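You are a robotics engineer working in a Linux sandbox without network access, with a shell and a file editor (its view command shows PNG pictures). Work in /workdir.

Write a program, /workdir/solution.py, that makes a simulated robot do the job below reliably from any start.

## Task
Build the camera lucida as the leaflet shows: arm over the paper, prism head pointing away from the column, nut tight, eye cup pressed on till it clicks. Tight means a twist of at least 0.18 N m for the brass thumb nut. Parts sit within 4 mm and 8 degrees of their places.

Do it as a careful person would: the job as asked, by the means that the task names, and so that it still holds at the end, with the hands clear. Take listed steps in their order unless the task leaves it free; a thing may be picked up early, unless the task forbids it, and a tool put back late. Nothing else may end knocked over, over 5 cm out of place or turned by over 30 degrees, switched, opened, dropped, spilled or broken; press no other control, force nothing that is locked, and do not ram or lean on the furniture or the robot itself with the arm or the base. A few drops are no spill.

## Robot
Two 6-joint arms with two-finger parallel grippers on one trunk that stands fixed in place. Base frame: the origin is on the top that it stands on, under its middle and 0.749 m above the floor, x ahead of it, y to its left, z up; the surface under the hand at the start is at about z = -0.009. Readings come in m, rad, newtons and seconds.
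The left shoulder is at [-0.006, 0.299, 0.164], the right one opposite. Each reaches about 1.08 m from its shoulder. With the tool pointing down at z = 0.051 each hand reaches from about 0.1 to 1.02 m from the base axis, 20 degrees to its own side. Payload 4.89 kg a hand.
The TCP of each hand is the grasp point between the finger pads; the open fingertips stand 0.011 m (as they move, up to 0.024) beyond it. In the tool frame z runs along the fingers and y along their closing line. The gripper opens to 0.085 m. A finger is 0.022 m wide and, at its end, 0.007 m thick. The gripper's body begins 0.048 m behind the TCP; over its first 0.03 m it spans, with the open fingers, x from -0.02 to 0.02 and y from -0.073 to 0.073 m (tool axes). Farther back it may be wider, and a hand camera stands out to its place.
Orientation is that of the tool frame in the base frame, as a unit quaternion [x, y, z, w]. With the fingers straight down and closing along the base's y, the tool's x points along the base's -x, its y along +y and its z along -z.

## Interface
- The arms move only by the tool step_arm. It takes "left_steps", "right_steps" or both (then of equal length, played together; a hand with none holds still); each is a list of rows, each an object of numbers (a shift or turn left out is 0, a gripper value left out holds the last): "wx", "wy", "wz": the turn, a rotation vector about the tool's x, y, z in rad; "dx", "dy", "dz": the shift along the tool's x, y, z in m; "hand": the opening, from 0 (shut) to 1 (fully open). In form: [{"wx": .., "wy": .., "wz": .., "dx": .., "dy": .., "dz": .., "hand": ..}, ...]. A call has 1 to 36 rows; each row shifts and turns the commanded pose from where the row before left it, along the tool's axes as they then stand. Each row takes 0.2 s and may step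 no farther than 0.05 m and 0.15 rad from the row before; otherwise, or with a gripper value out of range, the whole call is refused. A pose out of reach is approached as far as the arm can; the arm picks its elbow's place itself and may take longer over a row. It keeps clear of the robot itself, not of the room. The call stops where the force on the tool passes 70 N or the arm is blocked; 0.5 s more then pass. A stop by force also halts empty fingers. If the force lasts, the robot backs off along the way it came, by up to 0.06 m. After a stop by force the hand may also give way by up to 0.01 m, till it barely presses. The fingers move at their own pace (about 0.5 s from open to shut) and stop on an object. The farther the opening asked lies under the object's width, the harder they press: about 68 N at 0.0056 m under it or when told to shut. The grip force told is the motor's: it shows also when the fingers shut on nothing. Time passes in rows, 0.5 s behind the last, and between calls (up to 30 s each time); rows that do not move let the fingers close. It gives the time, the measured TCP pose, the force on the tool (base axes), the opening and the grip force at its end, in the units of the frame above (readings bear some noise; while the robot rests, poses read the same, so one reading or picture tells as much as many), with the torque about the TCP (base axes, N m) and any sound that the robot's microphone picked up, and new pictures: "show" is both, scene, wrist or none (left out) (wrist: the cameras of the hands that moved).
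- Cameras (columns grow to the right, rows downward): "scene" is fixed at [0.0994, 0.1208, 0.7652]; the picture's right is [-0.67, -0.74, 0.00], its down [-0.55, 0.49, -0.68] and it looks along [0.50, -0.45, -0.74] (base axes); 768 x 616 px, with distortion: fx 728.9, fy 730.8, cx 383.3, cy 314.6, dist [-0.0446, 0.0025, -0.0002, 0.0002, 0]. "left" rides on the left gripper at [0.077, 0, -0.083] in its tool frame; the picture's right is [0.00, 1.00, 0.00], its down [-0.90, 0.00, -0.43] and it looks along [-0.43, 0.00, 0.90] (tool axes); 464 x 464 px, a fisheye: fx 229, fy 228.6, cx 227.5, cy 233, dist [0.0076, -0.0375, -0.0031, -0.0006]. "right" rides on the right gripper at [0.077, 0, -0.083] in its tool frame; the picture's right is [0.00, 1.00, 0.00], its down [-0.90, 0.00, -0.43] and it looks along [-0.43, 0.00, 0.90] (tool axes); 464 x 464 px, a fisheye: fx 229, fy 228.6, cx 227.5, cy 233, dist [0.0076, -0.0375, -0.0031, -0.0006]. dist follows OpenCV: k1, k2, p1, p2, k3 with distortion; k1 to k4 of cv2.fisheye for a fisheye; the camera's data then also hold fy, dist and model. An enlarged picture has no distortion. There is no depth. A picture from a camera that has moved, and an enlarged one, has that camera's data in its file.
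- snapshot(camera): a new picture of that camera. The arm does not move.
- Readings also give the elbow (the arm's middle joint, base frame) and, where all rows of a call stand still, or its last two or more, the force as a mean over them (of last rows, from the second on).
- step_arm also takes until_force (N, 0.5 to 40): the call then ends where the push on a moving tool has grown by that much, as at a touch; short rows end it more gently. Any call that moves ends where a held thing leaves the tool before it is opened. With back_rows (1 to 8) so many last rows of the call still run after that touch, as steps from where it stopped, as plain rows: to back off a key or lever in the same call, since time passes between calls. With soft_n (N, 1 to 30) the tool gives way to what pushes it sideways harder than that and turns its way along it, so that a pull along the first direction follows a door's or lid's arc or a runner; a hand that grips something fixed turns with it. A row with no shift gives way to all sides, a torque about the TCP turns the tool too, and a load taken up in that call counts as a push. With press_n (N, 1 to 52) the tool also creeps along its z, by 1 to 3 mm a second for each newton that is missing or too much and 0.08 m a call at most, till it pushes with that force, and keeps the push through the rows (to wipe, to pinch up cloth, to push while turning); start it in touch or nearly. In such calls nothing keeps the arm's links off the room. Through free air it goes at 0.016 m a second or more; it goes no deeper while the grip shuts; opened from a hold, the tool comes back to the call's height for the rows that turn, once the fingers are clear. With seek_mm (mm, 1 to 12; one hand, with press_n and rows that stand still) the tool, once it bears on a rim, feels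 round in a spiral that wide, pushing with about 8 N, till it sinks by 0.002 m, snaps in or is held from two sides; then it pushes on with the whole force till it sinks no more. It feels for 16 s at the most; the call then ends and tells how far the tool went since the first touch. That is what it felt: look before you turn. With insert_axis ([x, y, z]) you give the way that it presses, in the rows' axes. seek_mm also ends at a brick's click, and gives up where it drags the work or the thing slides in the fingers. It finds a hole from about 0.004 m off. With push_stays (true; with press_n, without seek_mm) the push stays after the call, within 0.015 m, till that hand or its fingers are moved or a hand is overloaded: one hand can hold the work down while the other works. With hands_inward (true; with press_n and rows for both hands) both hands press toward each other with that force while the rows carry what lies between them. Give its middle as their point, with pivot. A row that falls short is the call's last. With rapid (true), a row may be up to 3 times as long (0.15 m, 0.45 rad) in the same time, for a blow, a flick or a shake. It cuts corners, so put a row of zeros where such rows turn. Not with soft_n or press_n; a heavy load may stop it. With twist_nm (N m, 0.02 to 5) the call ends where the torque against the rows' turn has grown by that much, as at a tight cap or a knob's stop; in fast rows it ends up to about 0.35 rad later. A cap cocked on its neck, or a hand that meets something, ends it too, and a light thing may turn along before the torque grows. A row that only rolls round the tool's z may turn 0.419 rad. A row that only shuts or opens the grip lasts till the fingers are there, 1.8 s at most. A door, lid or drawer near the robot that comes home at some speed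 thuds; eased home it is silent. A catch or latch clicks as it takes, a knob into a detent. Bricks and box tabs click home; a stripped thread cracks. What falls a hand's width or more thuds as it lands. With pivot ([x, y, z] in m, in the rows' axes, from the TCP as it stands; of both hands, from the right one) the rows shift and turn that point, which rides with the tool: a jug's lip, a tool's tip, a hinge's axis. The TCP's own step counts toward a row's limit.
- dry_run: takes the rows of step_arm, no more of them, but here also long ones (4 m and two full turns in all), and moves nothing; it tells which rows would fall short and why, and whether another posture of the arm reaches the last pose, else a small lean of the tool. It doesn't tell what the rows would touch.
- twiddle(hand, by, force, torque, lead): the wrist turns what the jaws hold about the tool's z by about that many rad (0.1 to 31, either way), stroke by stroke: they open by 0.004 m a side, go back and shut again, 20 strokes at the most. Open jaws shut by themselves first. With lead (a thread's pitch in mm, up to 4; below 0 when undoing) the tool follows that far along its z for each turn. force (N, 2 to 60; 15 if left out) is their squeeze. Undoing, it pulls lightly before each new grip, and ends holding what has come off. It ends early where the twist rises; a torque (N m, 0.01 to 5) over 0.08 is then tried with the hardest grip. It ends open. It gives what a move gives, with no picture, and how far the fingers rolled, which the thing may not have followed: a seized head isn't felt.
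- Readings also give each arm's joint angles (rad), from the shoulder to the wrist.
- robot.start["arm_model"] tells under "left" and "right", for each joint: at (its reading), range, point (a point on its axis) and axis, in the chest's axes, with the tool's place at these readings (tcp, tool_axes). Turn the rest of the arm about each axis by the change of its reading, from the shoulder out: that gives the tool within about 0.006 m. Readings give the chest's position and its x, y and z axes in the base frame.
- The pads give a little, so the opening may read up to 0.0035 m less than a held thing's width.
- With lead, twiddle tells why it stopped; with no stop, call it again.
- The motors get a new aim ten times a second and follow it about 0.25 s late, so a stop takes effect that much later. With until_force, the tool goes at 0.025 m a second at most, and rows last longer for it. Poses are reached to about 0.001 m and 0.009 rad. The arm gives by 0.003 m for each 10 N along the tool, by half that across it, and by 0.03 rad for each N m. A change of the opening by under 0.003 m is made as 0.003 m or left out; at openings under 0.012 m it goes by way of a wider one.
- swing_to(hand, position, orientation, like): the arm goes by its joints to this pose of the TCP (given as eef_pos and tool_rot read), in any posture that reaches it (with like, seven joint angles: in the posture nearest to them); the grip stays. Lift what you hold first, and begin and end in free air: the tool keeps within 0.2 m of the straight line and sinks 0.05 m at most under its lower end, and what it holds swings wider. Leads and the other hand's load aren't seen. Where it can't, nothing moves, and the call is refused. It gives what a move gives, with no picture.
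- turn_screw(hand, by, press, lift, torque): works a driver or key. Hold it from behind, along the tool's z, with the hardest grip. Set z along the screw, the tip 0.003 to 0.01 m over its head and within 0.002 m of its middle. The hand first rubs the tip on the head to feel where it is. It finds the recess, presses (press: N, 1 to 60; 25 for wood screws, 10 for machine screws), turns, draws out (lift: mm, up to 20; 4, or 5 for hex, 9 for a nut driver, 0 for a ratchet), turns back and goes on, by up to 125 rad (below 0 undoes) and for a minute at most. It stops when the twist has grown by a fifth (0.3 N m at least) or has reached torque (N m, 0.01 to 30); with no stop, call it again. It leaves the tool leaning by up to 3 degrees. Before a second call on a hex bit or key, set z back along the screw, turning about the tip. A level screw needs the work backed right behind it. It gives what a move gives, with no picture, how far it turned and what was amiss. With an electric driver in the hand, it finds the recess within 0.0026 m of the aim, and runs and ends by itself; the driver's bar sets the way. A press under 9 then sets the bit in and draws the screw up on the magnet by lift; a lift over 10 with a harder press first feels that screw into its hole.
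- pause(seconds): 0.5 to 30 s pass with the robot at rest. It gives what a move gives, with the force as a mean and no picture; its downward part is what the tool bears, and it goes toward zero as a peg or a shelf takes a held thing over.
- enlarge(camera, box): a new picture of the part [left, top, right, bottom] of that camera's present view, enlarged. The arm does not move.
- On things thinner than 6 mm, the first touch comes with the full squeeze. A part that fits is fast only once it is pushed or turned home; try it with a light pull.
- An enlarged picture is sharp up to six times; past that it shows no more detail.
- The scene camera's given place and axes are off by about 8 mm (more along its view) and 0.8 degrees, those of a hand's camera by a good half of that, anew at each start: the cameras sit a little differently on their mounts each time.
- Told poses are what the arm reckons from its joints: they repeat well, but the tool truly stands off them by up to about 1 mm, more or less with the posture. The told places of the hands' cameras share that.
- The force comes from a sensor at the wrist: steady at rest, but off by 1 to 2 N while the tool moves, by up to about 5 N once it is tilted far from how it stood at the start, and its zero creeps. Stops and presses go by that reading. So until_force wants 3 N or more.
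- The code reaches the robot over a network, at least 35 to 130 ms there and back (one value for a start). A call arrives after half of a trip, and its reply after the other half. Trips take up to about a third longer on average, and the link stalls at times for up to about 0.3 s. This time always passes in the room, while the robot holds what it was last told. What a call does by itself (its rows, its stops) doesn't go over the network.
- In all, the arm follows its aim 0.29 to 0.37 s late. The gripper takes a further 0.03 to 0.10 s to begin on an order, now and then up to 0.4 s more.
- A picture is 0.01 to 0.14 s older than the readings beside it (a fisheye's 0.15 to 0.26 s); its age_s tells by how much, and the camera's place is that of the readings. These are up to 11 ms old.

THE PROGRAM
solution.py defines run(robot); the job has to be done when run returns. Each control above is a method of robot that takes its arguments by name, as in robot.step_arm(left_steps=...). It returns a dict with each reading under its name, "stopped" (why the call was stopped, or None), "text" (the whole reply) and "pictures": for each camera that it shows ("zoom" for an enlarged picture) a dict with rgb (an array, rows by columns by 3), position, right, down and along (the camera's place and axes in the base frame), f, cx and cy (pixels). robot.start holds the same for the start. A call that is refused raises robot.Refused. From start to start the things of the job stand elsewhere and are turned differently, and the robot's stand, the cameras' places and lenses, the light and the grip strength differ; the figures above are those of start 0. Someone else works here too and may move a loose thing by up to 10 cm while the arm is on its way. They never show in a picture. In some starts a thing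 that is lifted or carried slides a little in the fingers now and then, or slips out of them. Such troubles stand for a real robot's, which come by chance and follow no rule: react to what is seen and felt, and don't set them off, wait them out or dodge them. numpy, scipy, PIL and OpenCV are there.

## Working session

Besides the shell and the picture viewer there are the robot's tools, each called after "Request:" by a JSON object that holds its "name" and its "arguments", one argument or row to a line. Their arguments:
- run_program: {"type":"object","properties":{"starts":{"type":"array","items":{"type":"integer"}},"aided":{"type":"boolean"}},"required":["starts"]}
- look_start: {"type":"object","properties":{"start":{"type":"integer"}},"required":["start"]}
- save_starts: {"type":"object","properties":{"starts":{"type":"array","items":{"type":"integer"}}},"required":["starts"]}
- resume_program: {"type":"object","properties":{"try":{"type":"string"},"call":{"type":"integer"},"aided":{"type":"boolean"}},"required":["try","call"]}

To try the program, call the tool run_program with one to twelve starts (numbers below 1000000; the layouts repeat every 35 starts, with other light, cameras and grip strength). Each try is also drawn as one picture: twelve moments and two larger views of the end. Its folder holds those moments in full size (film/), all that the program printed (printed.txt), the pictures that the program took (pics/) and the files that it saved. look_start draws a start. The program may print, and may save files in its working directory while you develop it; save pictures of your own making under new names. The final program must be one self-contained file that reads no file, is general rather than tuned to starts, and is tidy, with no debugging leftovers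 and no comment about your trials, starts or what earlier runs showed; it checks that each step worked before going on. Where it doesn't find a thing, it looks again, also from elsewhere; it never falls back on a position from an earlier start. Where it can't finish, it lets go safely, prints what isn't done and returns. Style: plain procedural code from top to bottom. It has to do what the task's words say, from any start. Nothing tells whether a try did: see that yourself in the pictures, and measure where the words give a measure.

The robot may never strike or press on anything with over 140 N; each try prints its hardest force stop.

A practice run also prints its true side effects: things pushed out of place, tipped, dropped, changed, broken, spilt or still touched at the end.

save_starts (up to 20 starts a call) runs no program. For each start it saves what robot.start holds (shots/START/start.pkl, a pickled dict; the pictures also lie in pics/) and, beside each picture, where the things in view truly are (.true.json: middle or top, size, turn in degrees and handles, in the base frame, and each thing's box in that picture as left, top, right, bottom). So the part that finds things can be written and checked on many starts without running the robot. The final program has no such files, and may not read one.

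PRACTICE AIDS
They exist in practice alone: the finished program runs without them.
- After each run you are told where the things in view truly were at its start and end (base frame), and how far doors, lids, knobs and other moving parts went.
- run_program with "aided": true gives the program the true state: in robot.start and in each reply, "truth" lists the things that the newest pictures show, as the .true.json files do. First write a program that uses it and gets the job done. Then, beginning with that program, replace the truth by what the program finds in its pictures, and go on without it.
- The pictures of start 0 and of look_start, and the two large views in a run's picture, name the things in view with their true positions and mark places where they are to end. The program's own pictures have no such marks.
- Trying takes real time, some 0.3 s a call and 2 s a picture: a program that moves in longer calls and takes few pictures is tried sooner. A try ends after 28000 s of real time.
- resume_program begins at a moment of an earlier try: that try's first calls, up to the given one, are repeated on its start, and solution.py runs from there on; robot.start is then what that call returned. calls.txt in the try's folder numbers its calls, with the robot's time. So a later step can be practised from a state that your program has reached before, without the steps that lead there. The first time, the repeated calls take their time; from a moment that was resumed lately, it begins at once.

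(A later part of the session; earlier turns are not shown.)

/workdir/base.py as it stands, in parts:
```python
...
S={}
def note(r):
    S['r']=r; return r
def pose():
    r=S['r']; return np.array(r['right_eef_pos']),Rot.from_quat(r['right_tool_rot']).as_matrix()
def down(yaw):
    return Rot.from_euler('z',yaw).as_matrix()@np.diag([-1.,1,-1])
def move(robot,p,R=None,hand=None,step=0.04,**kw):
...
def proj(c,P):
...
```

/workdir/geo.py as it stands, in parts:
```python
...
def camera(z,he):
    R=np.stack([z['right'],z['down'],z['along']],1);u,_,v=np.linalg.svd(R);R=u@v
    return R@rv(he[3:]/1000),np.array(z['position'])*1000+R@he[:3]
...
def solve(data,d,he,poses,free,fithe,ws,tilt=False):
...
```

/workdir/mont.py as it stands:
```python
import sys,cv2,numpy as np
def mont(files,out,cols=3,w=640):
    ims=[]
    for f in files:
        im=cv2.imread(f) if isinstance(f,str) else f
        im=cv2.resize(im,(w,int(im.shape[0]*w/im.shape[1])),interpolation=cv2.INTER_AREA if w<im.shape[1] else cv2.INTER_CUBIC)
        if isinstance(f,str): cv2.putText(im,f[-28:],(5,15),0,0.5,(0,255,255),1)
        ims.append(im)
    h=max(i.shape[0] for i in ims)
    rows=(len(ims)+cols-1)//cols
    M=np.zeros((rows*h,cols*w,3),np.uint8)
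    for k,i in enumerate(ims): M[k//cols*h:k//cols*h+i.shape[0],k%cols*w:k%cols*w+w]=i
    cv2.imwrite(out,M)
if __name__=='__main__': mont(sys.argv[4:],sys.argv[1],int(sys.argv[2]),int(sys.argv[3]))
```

View /workdir/m1.png

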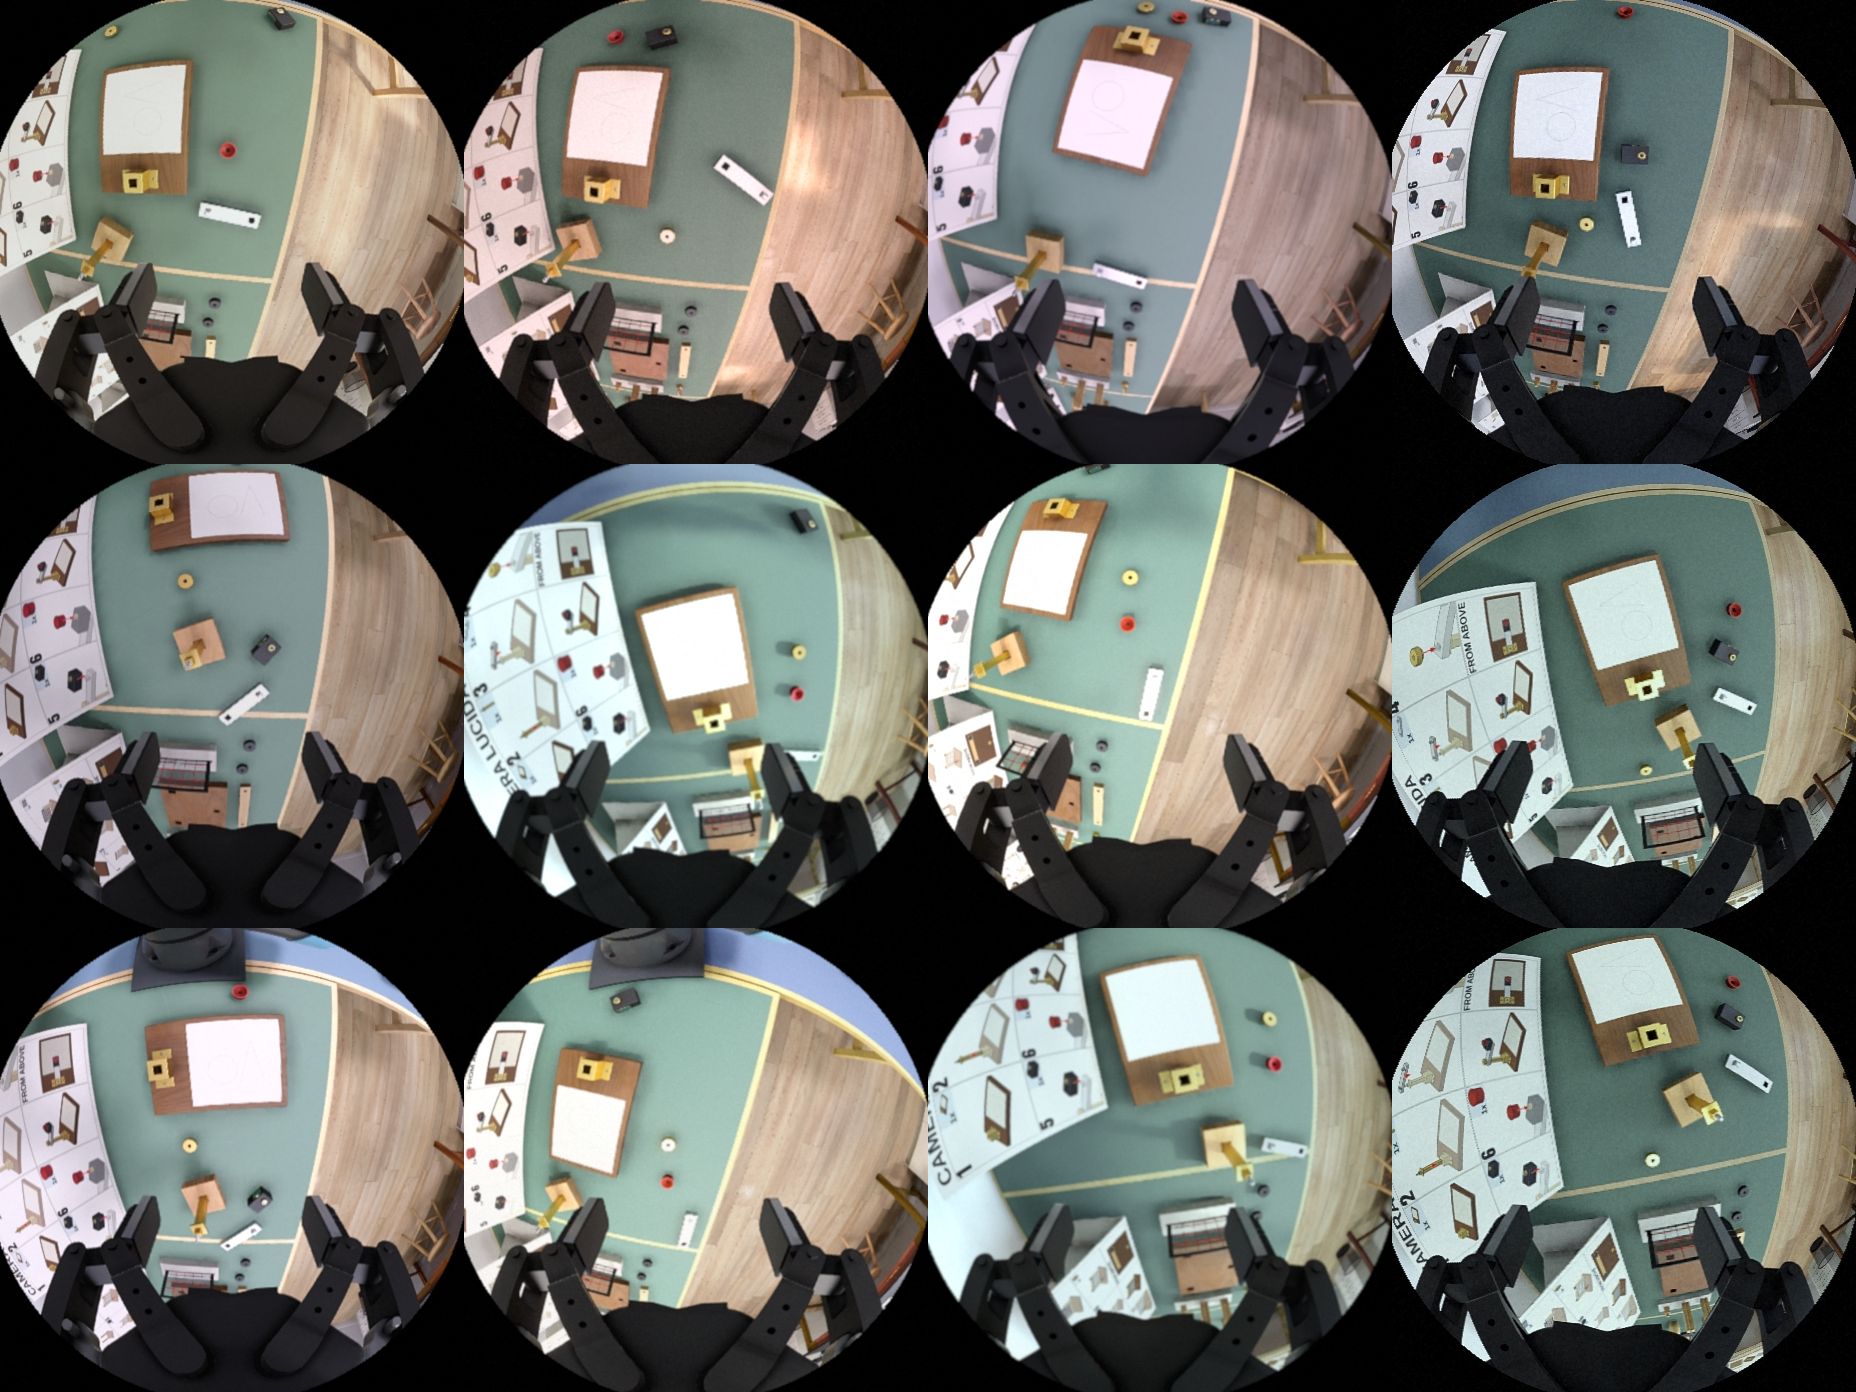

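View /workdir/m2.png

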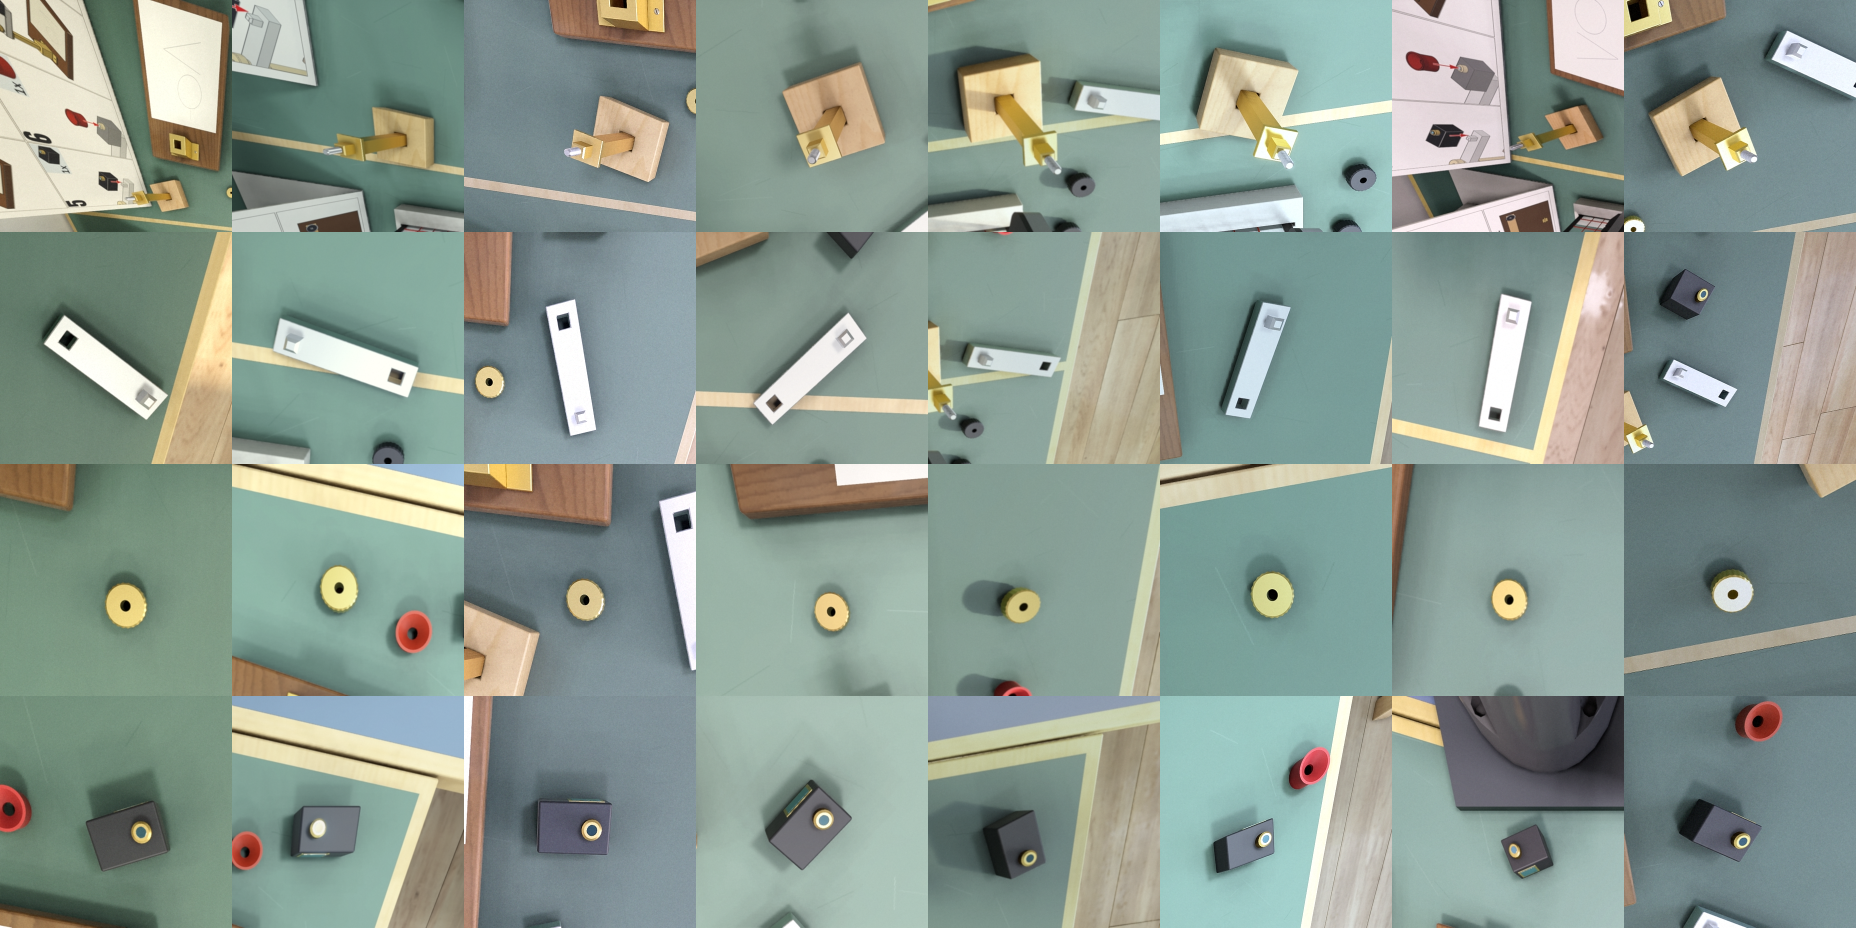

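```bash
cd /workdir; cat > t3.py <<'E'
import pickle,numpy as np,cv2
from base import proj
np.set_printoptions(precision=2,suppress=True,linewidth=200)
D=[pickle.load(open(f'runs/006_start{s}/survey.pkl','rb')) for s in range(12)]
pts={'prism arm':([[-15,0],[0,0],[15,0]],14),'prism head':([[-12,6],[-12,-6],[-5,0]],26),'brass thumb nut':([[7,0],[0,7],[-7,0],[0,-7]],15),'black thumb nut':([[7,0],[0,7],[-7,0],[0,-7]],15),'eye cup':([[7,0],[0,7],[-7,0],[0,-7]],16),'column holder':([[20,20],[-20,20],[20,-20],[-20,-20]],26),'lucida board':([[30,0],[50,30],[50,-30]],20)}
for n,(p,h) in pts.items():
    out=[];mats=[]
    for d in D:
        for c in d['wide']:
            if n not in d['T']: continue
            t=d['T'][n];y=np.radians(t['yaw']);P=np.array(p)/1e3@np.array([[np.cos(y),np.sin(y)],[-np.sin(y),np.cos(y)]])+t['centre'][:2]
            uv=proj(c,np.c_[P,[t['foot_top_z'][0]+h/1e3]*len(P)]).astype(int)
            if uv[:,1].max()>270 or np.hypot(*(uv-232).T).max()>215: continue
            L=np.log(cv2.GaussianBlur(c['rgb'].astype(np.float32),(0,0),1)+10)
            w=L[40:260,100:360].reshape(-1,3);g=w@[-.7,1,-.3];mat=np.median(w[g>np.percentile(g,70)],0)
            best=None
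            f=lambda du,dv:np.mean(L[uv[:,1]+dv,uv[:,0]+du],0)-mat
            v=max((f(a,b) for a in range(-5,6) for b in range(-5,6)),key=lambda v:v[0]-v[1]-(v[1] if 'head' in n else 0))
            out.append([v[0]-v[1],v[2]-v[1],v[1]]);mats.append([mat[0]-mat[1],mat[2]-mat[1],mat[1]])
    print(n,len(out),*np.percentile(out,[0,10,50,90,100],axis=0).T)
print('mat',*np.percentile(mats,[0,10,50,90,100],axis=0).T)
E
python3 t3.py
cat base.py > solution.py; cat >> solution.py <<'E'
def run(robot):
    np.set_printoptions(precision=2,suppress=True)
    note(robot.start)
    note(robot.step_arm(left_steps=[dict(dy=0.04)]*10))
    def err(p,R,tag):
        q,Q=pose();print(tag,(q-p)*1e3,Rot.from_matrix(Q@R.T).as_rotvec()*1e3,S['r']['right_contact_force'])
    for p,y in (([0.55,-0.35,0.2],0.5),([0.35,-0.3,0.17],-1),([0.39,-0.3,0.15],-1)):
        p=np.array(p);R=down(y)
        move(robot,p,R);err(p,R,'go')
        for i in range(2): note(robot.step_arm(right_steps=[{}]*2));err(p,R,'still')
        for i in range(3): move(robot,p,R);err(p,R,'again')
    for i in range(5): note(robot.step_arm(right_steps=[dict(dx=0.0002)]));err(p,R,'0.2')
    note(robot.pause(seconds=0.5));err(p,R,'pause')
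E
```

```text
prism arm 22 [0.12 0.14 0.16 0.2  0.21] [-0.01  0.04  0.07  0.11  0.13] [0.18 0.42 0.5  0.72 0.89]
prism head 20 [0.06 0.1  0.15 0.18 0.19] [0.04 0.06 0.11 0.15 0.17] [-1.09 -1.02 -0.72 -0.47 -0.26]
brass thumb nut 23 [0.14 0.17 0.24 0.29 0.35] [-0.4  -0.34 -0.28 -0.07  0.  ] [0.18 0.2  0.3  0.39 0.7 ]
black thumb nut 4 [0.16 0.16 0.17 0.2  0.21] [0.09 0.1  0.14 0.15 0.15] [-0.55 -0.52 -0.43 -0.33 -0.29]
eye cup 23 [0.96 1.06 1.17 1.28 1.38] [-0.24 -0.19  0.02  0.14  0.16] [-1.23 -1.12 -0.95 -0.77 -0.65]
column holder 17 [0.3  0.31 0.36 0.41 0.44] [-0.44 -0.38 -0.3  -0.19 -0.16] [-0.36 -0.09  0.08  0.32  0.39]
lucida board 27 [0.12 0.14 0.18 0.21 0.24] [-0.    0.02  0.06  0.1   0.11] [0.3  0.42 0.49 0.69 0.83]
mat [-0.28 -0.24 -0.19 -0.12 -0.09] [-0.13 -0.11 -0.06  0.02  0.04] [4.65 4.82 4.98 5.15 5.27]
```

Request:
{"name": "run_program", "arguments": {
  "starts": [0],
  "aided": true
}}

```text
start 0: the program ran to its end; ended at 31 s after 25 calls; force stops 0; side effects: none; picture: runs/007_start0/film.png
truly, at the start (base frame, m): lucida board middle [0.508, -0.392, 0.017], turned 178.0 degrees; brass column middle [0.701, -0.332, 0.062], turned 179.0 degrees; prism arm middle [0.659, -0.206, 0.004], turned 121.0 degrees; prism head middle [0.293, -0.212, 0.007], turned -25.0 degrees; brass thumb nut middle [0.47, -0.227, -0.002], turned -43.0 degrees; eye cup middle [0.324, -0.407, -0.001], turned 43.0 degrees; leaflet middle [0.537, -0.627, 0.125], turned 180.0 degrees; column holder middle [0.701, -0.332, 0.004], turned 179.0 degrees
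truly, at the end (base frame, m): lucida board middle [0.508, -0.392, 0.017], turned 178.0 degrees; brass column middle [0.701, -0.332, 0.062], turned 179.0 degrees; prism arm middle [0.659, -0.206, 0.004], turned 121.0 degrees; prism head middle [0.293, -0.212, 0.007], turned -25.0 degrees; brass thumb nut middle [0.47, -0.227, -0.002], turned -43.0 degrees; eye cup middle [0.324, -0.407, -0.001], turned 43.0 degrees; column holder middle [0.701, -0.332, 0.004], turned 179.0 degrees; leaflet middle [0.537, -0.627, 0.125], turned 180.0 degrees
go [-0.3  0.4 -0.1] [-3.88 -0.99 -0.83] [-0.1, 0.0, 0.5]
still [-0.3  0.1  0.1] [-1.44 -2.43 -0.83] [-0.1, 0.0, 0.2]
still [-0.3  0.1  0.1] [-1.44 -2.43 -0.83] [0.0, 0.1, 0.2]
again [-0.3  0.   0.1] [ 4.82  5.36 -0.83] [0.0, 0.0, 0.0]
again [ 0.5 -0.6  0.1] [-1.44 -2.43 -0.83] [0.0, 0.6, 0.0]
again [-0.5  0.1  0. ] [-1.44 -2.43 -0.83] [0.4, 0.4, 0.3]
go [-0.4 -0.4  0.4] [-0.96 -1.76  2.9 ] [-0.2, 0.1, -0.3]
still [-0.2 -0.4  0.5] [ 1.76 -0.96  5.62] [-0.1, -0.1, 0.1]
still [-0.2 -0.3  0.5] [ 1.76 -0.96  5.62] [0.1, -0.1, -0.3]
again [-0.1 -0.4  0.5] [-7.02  3.83 -3.32] [0.0, -0.4, -0.7]
again [ 0.7  0.4 -0.6] [ 4.63  4.31 -3.32] [-0.2, 0.0, -0.1]
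again [-0.7  0.2  0.3] [-0.96 -1.76  5.62] [-0.2, 0.4, 0.6]
go [-0.1  0.1 -0.5] [ 0.    0.   -1.57] [-0.4, 0.4, -0.4]
still [-0.2  0.1 -0.5] [-0.96 -1.76 -1.57] [-0.2, 0.8, -0.1]
still [-0.2  0.1 -0.5] [-0.96 -1.76 -1.57] [-0.2, 0.5, -0.1]
again [ 0.2 -0.6  0.5] [-0.96 -1.75 -3.32] [0.3, -0.1, 0.0]
again [ 0.8  0.  -0.6] [3.67 2.55 2.9 ] [-0.2, -0.3, 0.0]
again [-0.9  0.2  0.6] [3.67 2.55 2.9 ] [0.4, -0.8, -0.3]
0.2 [-0.8  0.2  0.6] [3.67 2.55 2.9 ] [0.0, -0.5, -0.1]
0.2 [-0.8  0.2  0.6] [3.67 2.55 2.9 ] [0.8, -0.6, -0.1]
0.2 [-0.8  0.2  0.6] [3.67 2.55 2.9 ] [0.3, -0.9, -0.2]
0.2 [-1.4  0.7  0.4] [3.67 2.55 2.9 ] [0.2, -0.2, -0.5]
0.2 [-1.4  0.7  0.4] [3.67 2.55 2.9 ] [0.0, -0.4, -0.1]
pause [-1.4  0.7  0.4] [3.67 2.55 2.9 ] [0.0, -0.2, -0.3]
```

```bash
cd /workdir; cat > t4.py <<'E'
from geo import *
data=pickle.load(open('runs/005_start0/cal0.pkl','rb'))
M0=None;o=[]
for n in data:
    for z,(p,R) in data[n]:
        Rc,pc=camera(z,np.zeros(6));M=R.T@Rc
        if M0 is None:M0=M
        o.append(np.r_[Rc.T@(pc-p*1000),Rot.from_matrix(M@M0.T).as_rotvec()*1e3])
o=np.array(o);print(o.mean(0),o.std(0))
E
python3 t4.py
cat base.py > solution.py; cat >> solution.py <<'E'
def run(robot):
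    np.set_printoptions(precision=1,suppress=True,linewidth=200)
    note(robot.start)
    note(robot.step_arm(left_steps=[dict(dy=0.04)]*10))
    p,R=pose()
    def go(d,w,n,tag):
        nonlocal p,R
        for i in range(n): p=p+R@np.array(d)/1e3;R=R@Rot.from_rotvec(w).as_matrix()
        note(robot.step_arm(right_steps=[dict(zip(['dx','dy','dz','wx','wy','wz'],[x/1e3 for x in d]+w))]*n+[{}]))
        q,Q=pose();print(tag,(q-p)*1e3,Rot.from_matrix(Q@R.T).as_rotvec()*1e3,np.array(S['r']['right_joint angles'])*1e3)
    go([0,20,0],[0,0,0],10,'y');go([0,0,10],[0,0,0],10,'z');go([0,0,0],[0,0,.1],5,'roll');go([10,0,0],[0,0,0],5,'x');go([0,0,0],[0,0,-.1],5,'roll')
    for i in range(8): go([.25,0,0],[0,0,0],1,'+x')
    for i in range(8): go([-.25,0,0],[0,0,0],1,'-x')
    for i in range(4): go([0,0,3],[0,0,0],1,'z')
    go([0,20,0],[0,0,.1],5,'both');go([0,-20,0],[0,0,0],2,'y')
E
```

```text
[  -0.112  -33.079 -108.057   -2.19    -1.808    0.347] [0.199 0.206 0.145 1.303 1.573 0.802]
```

Request:
{"name": "run_program", "arguments": {
  "starts": [0],
  "aided": true
}}

```text
start 0: the program ran to its end; ended at 42 s after 28 calls; force stops 0; side effects: none; picture: runs/008_start0/film.png
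truly, at the start (base frame, m): lucida board middle [0.508, -0.392, 0.017], turned 178.0 degrees; brass column middle [0.701, -0.332, 0.062], turned 179.0 degrees; prism arm middle [0.659, -0.206, 0.004], turned 121.0 degrees; prism head middle [0.293, -0.212, 0.007], turned -25.0 degrees; brass thumb nut middle [0.47, -0.227, -0.002], turned -43.0 degrees; eye cup middle [0.324, -0.407, -0.001], turned 43.0 degrees; leaflet middle [0.537, -0.627, 0.125], turned 180.0 degrees; column holder middle [0.701, -0.332, 0.004], turned 179.0 degrees
truly, at the end (base frame, m): lucida board middle [0.508, -0.392, 0.017], turned 178.0 degrees; brass column middle [0.701, -0.332, 0.062], turned 179.0 degrees; prism arm middle [0.659, -0.206, 0.004], turned 121.0 degrees; prism head middle [0.293, -0.212, 0.007], turned -25.0 degrees; brass thumb nut middle [0.47, -0.227, -0.002], turned -43.0 degrees; eye cup middle [0.324, -0.407, -0.001], turned 43.0 degrees; column holder middle [0.701, -0.332, 0.004], turned 179.0 degrees; leaflet middle [0.537, -0.627, 0.125], turned 180.0 degrees; black thumb nut middle [0.853, -0.182, -0.002], turned -174.0 degrees; grid pane middle [0.905, -0.317, 0.048], turned -84.0 degrees
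y [-0.1 -0.2 -0. ] [0. 0. 0.] [-162.  -63.    0. 1705. 1642. 1571. -162.]
z [-0.1 -0.2  0.7] [2. 0. 0.] [-162.  -16.    0. 1918. 1904. 1571. -162.]
roll [-0.1 -0.2  0.7] [ 1.5  0.1 -1.1] [-162.  -16.    0. 1918. 1904. 1573.  339.]
x [-0.4  0.   0.7] [1.5 0.1 0.8] [-122. -115.    0. 2011. 1897. 1573.  377.]
roll [-0.3 -0.1  0.6] [2. 0. 2.] [-122. -115.    0. 2012. 1899. 1571. -126.]
+x [-0.1  0.   0.6] [2. 0. 2.] [-122. -115.    0. 2012. 1899. 1571. -124.]
+x [ 0.2 -0.1  0.6] [2. 0. 2.] [-122. -115.    0. 2012. 1899. 1571. -124.]
+x [ 0.4 -0.1  0.6] [2. 0. 2.] [-122. -115.    0. 2012. 1899. 1571. -124.]
+x [-0.  -0.1  0.5] [2. 0. 2.] [-124. -119.    0. 2014. 1897. 1571. -124.]
+x [ 0.2 -0.1  0.4] [2. 0. 2.] [-124. -119.    0. 2014. 1897. 1571. -124.]
+x [ 0.5 -0.1  0.4] [2. 0. 2.] [-124. -119.    0. 2014. 1897. 1571. -124.]
+x [0.7 0.  0.4] [2. 0. 2.] [-124. -119.    0. 2014. 1897. 1571. -124.]
+x [1.  0.  0.4] [2. 0. 2.] [-124. -119.    0. 2014. 1897. 1571. -124.]
-x [0.7 0.  0.4] [2. 0. 2.] [-124. -119.    0. 2014. 1897. 1571. -124.]
-x [0.5 0.  0.4] [2. 0. 2.] [-124. -119.    0. 2014. 1897. 1571. -124.]
-x [0.2 0.  0.4] [2. 0. 2.] [-124. -119.    0. 2014. 1897. 1571. -124.]
-x [-0.   0.   0.4] [2. 0. 2.] [-124. -119.    0. 2014. 1897. 1571. -124.]
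-x [-0.3  0.   0.4] [2. 0. 2.] [-124. -119.    0. 2014. 1897. 1571. -124.]
-x [-0.5  0.   0.5] [2. 0. 2.] [-124. -119.    0. 2014. 1897. 1571. -124.]
-x [-0.8  0.   0.4] [2. 0. 2.] [-124. -119.    0. 2014. 1897. 1571. -124.]
-x [-0.2 -0.2  0.3] [2. 0. 2.] [-122. -115.    0. 2012. 1899. 1571. -124.]
z [-0.1  0.   0.4] [2. 0. 2.] [-122. -113.    0. 2018. 1906. 1571. -124.]
z [ 0.1 -0.1  0.4] [2. 0. 2.] [-122. -110.    0. 2023. 1915. 1571. -124.]
z [-0.2  0.1  0.3] [2. 0. 2.] [-122. -108.    0. 2030. 1923. 1571. -124.]
z [0.1 0.1 0.1] [2. 0. 2.] [-122. -105.    0. 2035. 1932. 1571. -124.]
both [-0.8 -0.3  0.3] [-4.3  1.5 -1.1] [  99.   10.    0. 1927. 1937. 1578.  600.]
y [-0.2  0.3  0.1] [-0.9 -1.4  0.8] [  23.  -63.    0. 2000. 1939. 1574.  524.]
```

```bash
cd /workdir; cat > t5.py <<'E'
from geo import *
o=[]
for s in range(35):
    d=pickle.load(open(f'shots/{s}/start.pkl','rb'));c=d['pictures']['right'];R=Rot.from_quat(d['right_tool_rot']).as_matrix()
    o.append(np.r_[R.T@(c['position']-np.array(d['right_eef_pos']))*1e3,R.T@c['along']*1e3,(R.T@c['right'])[0]*1e3,c['f'],c['cx'],d['arm_model']['right']['point'][0]])
print(np.mean(o,0),np.std(o,0))
c=pickle.load(open('shots/0/start.pkl','rb'))['pictures']['scene']
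for u,v,z in((502,31,.259),(768,157,.259),(424,217,-.006),(641,366,-.006)):
    a=np.array([(u-c['cx'])/c['f'],(v-c['cy'])/c['fy']]);a/=1+c['dist'][0]*a@a if 0 else 1+c['dist'][0]*(a@a);r=c['along']+a[0]*c['right']+a[1]*c['down'];print(c['position']+r*(z-c['position'][2])/r[2])
data=pickle.load(open('runs/005_start0/cal0.pkl','rb'));d,he,P=pickle.load(open('g2.pkl','rb'))
data['socket'].append((pickle.load(open('runs/006_start0/survey.pkl','rb'))['zoom']['lucida board'],0))
d,_,p=solve(data,d,he,{'socket':P['socket']},['b_x1','p_x1'],False,[5,4,3,3]);print(d['b_x1']/.93,d['p_x1']/.93)
E
python3 t5.py
```

```text
[  76.428   -0.167  -83.252 -430.274   -0.036  902.706   -0.037  229.     227.5      0.06    -0.42     0.   ] [0.188 0.174 0.201 0.805 1.075 0.394 1.034 0.    0.    0.    0.    0.   ]
[ 0.747 -0.7    0.259]
[ 0.324 -0.702  0.259]
[ 0.739 -0.547 -0.006]
[ 0.319 -0.549 -0.006]
socket 0.36; socket 0.35; socket 0.21; socket 0.33; socket 0.48; socket 0.24; socket 0.35; socket 0.33; 
203.46171335630254 193.0621096488512
```

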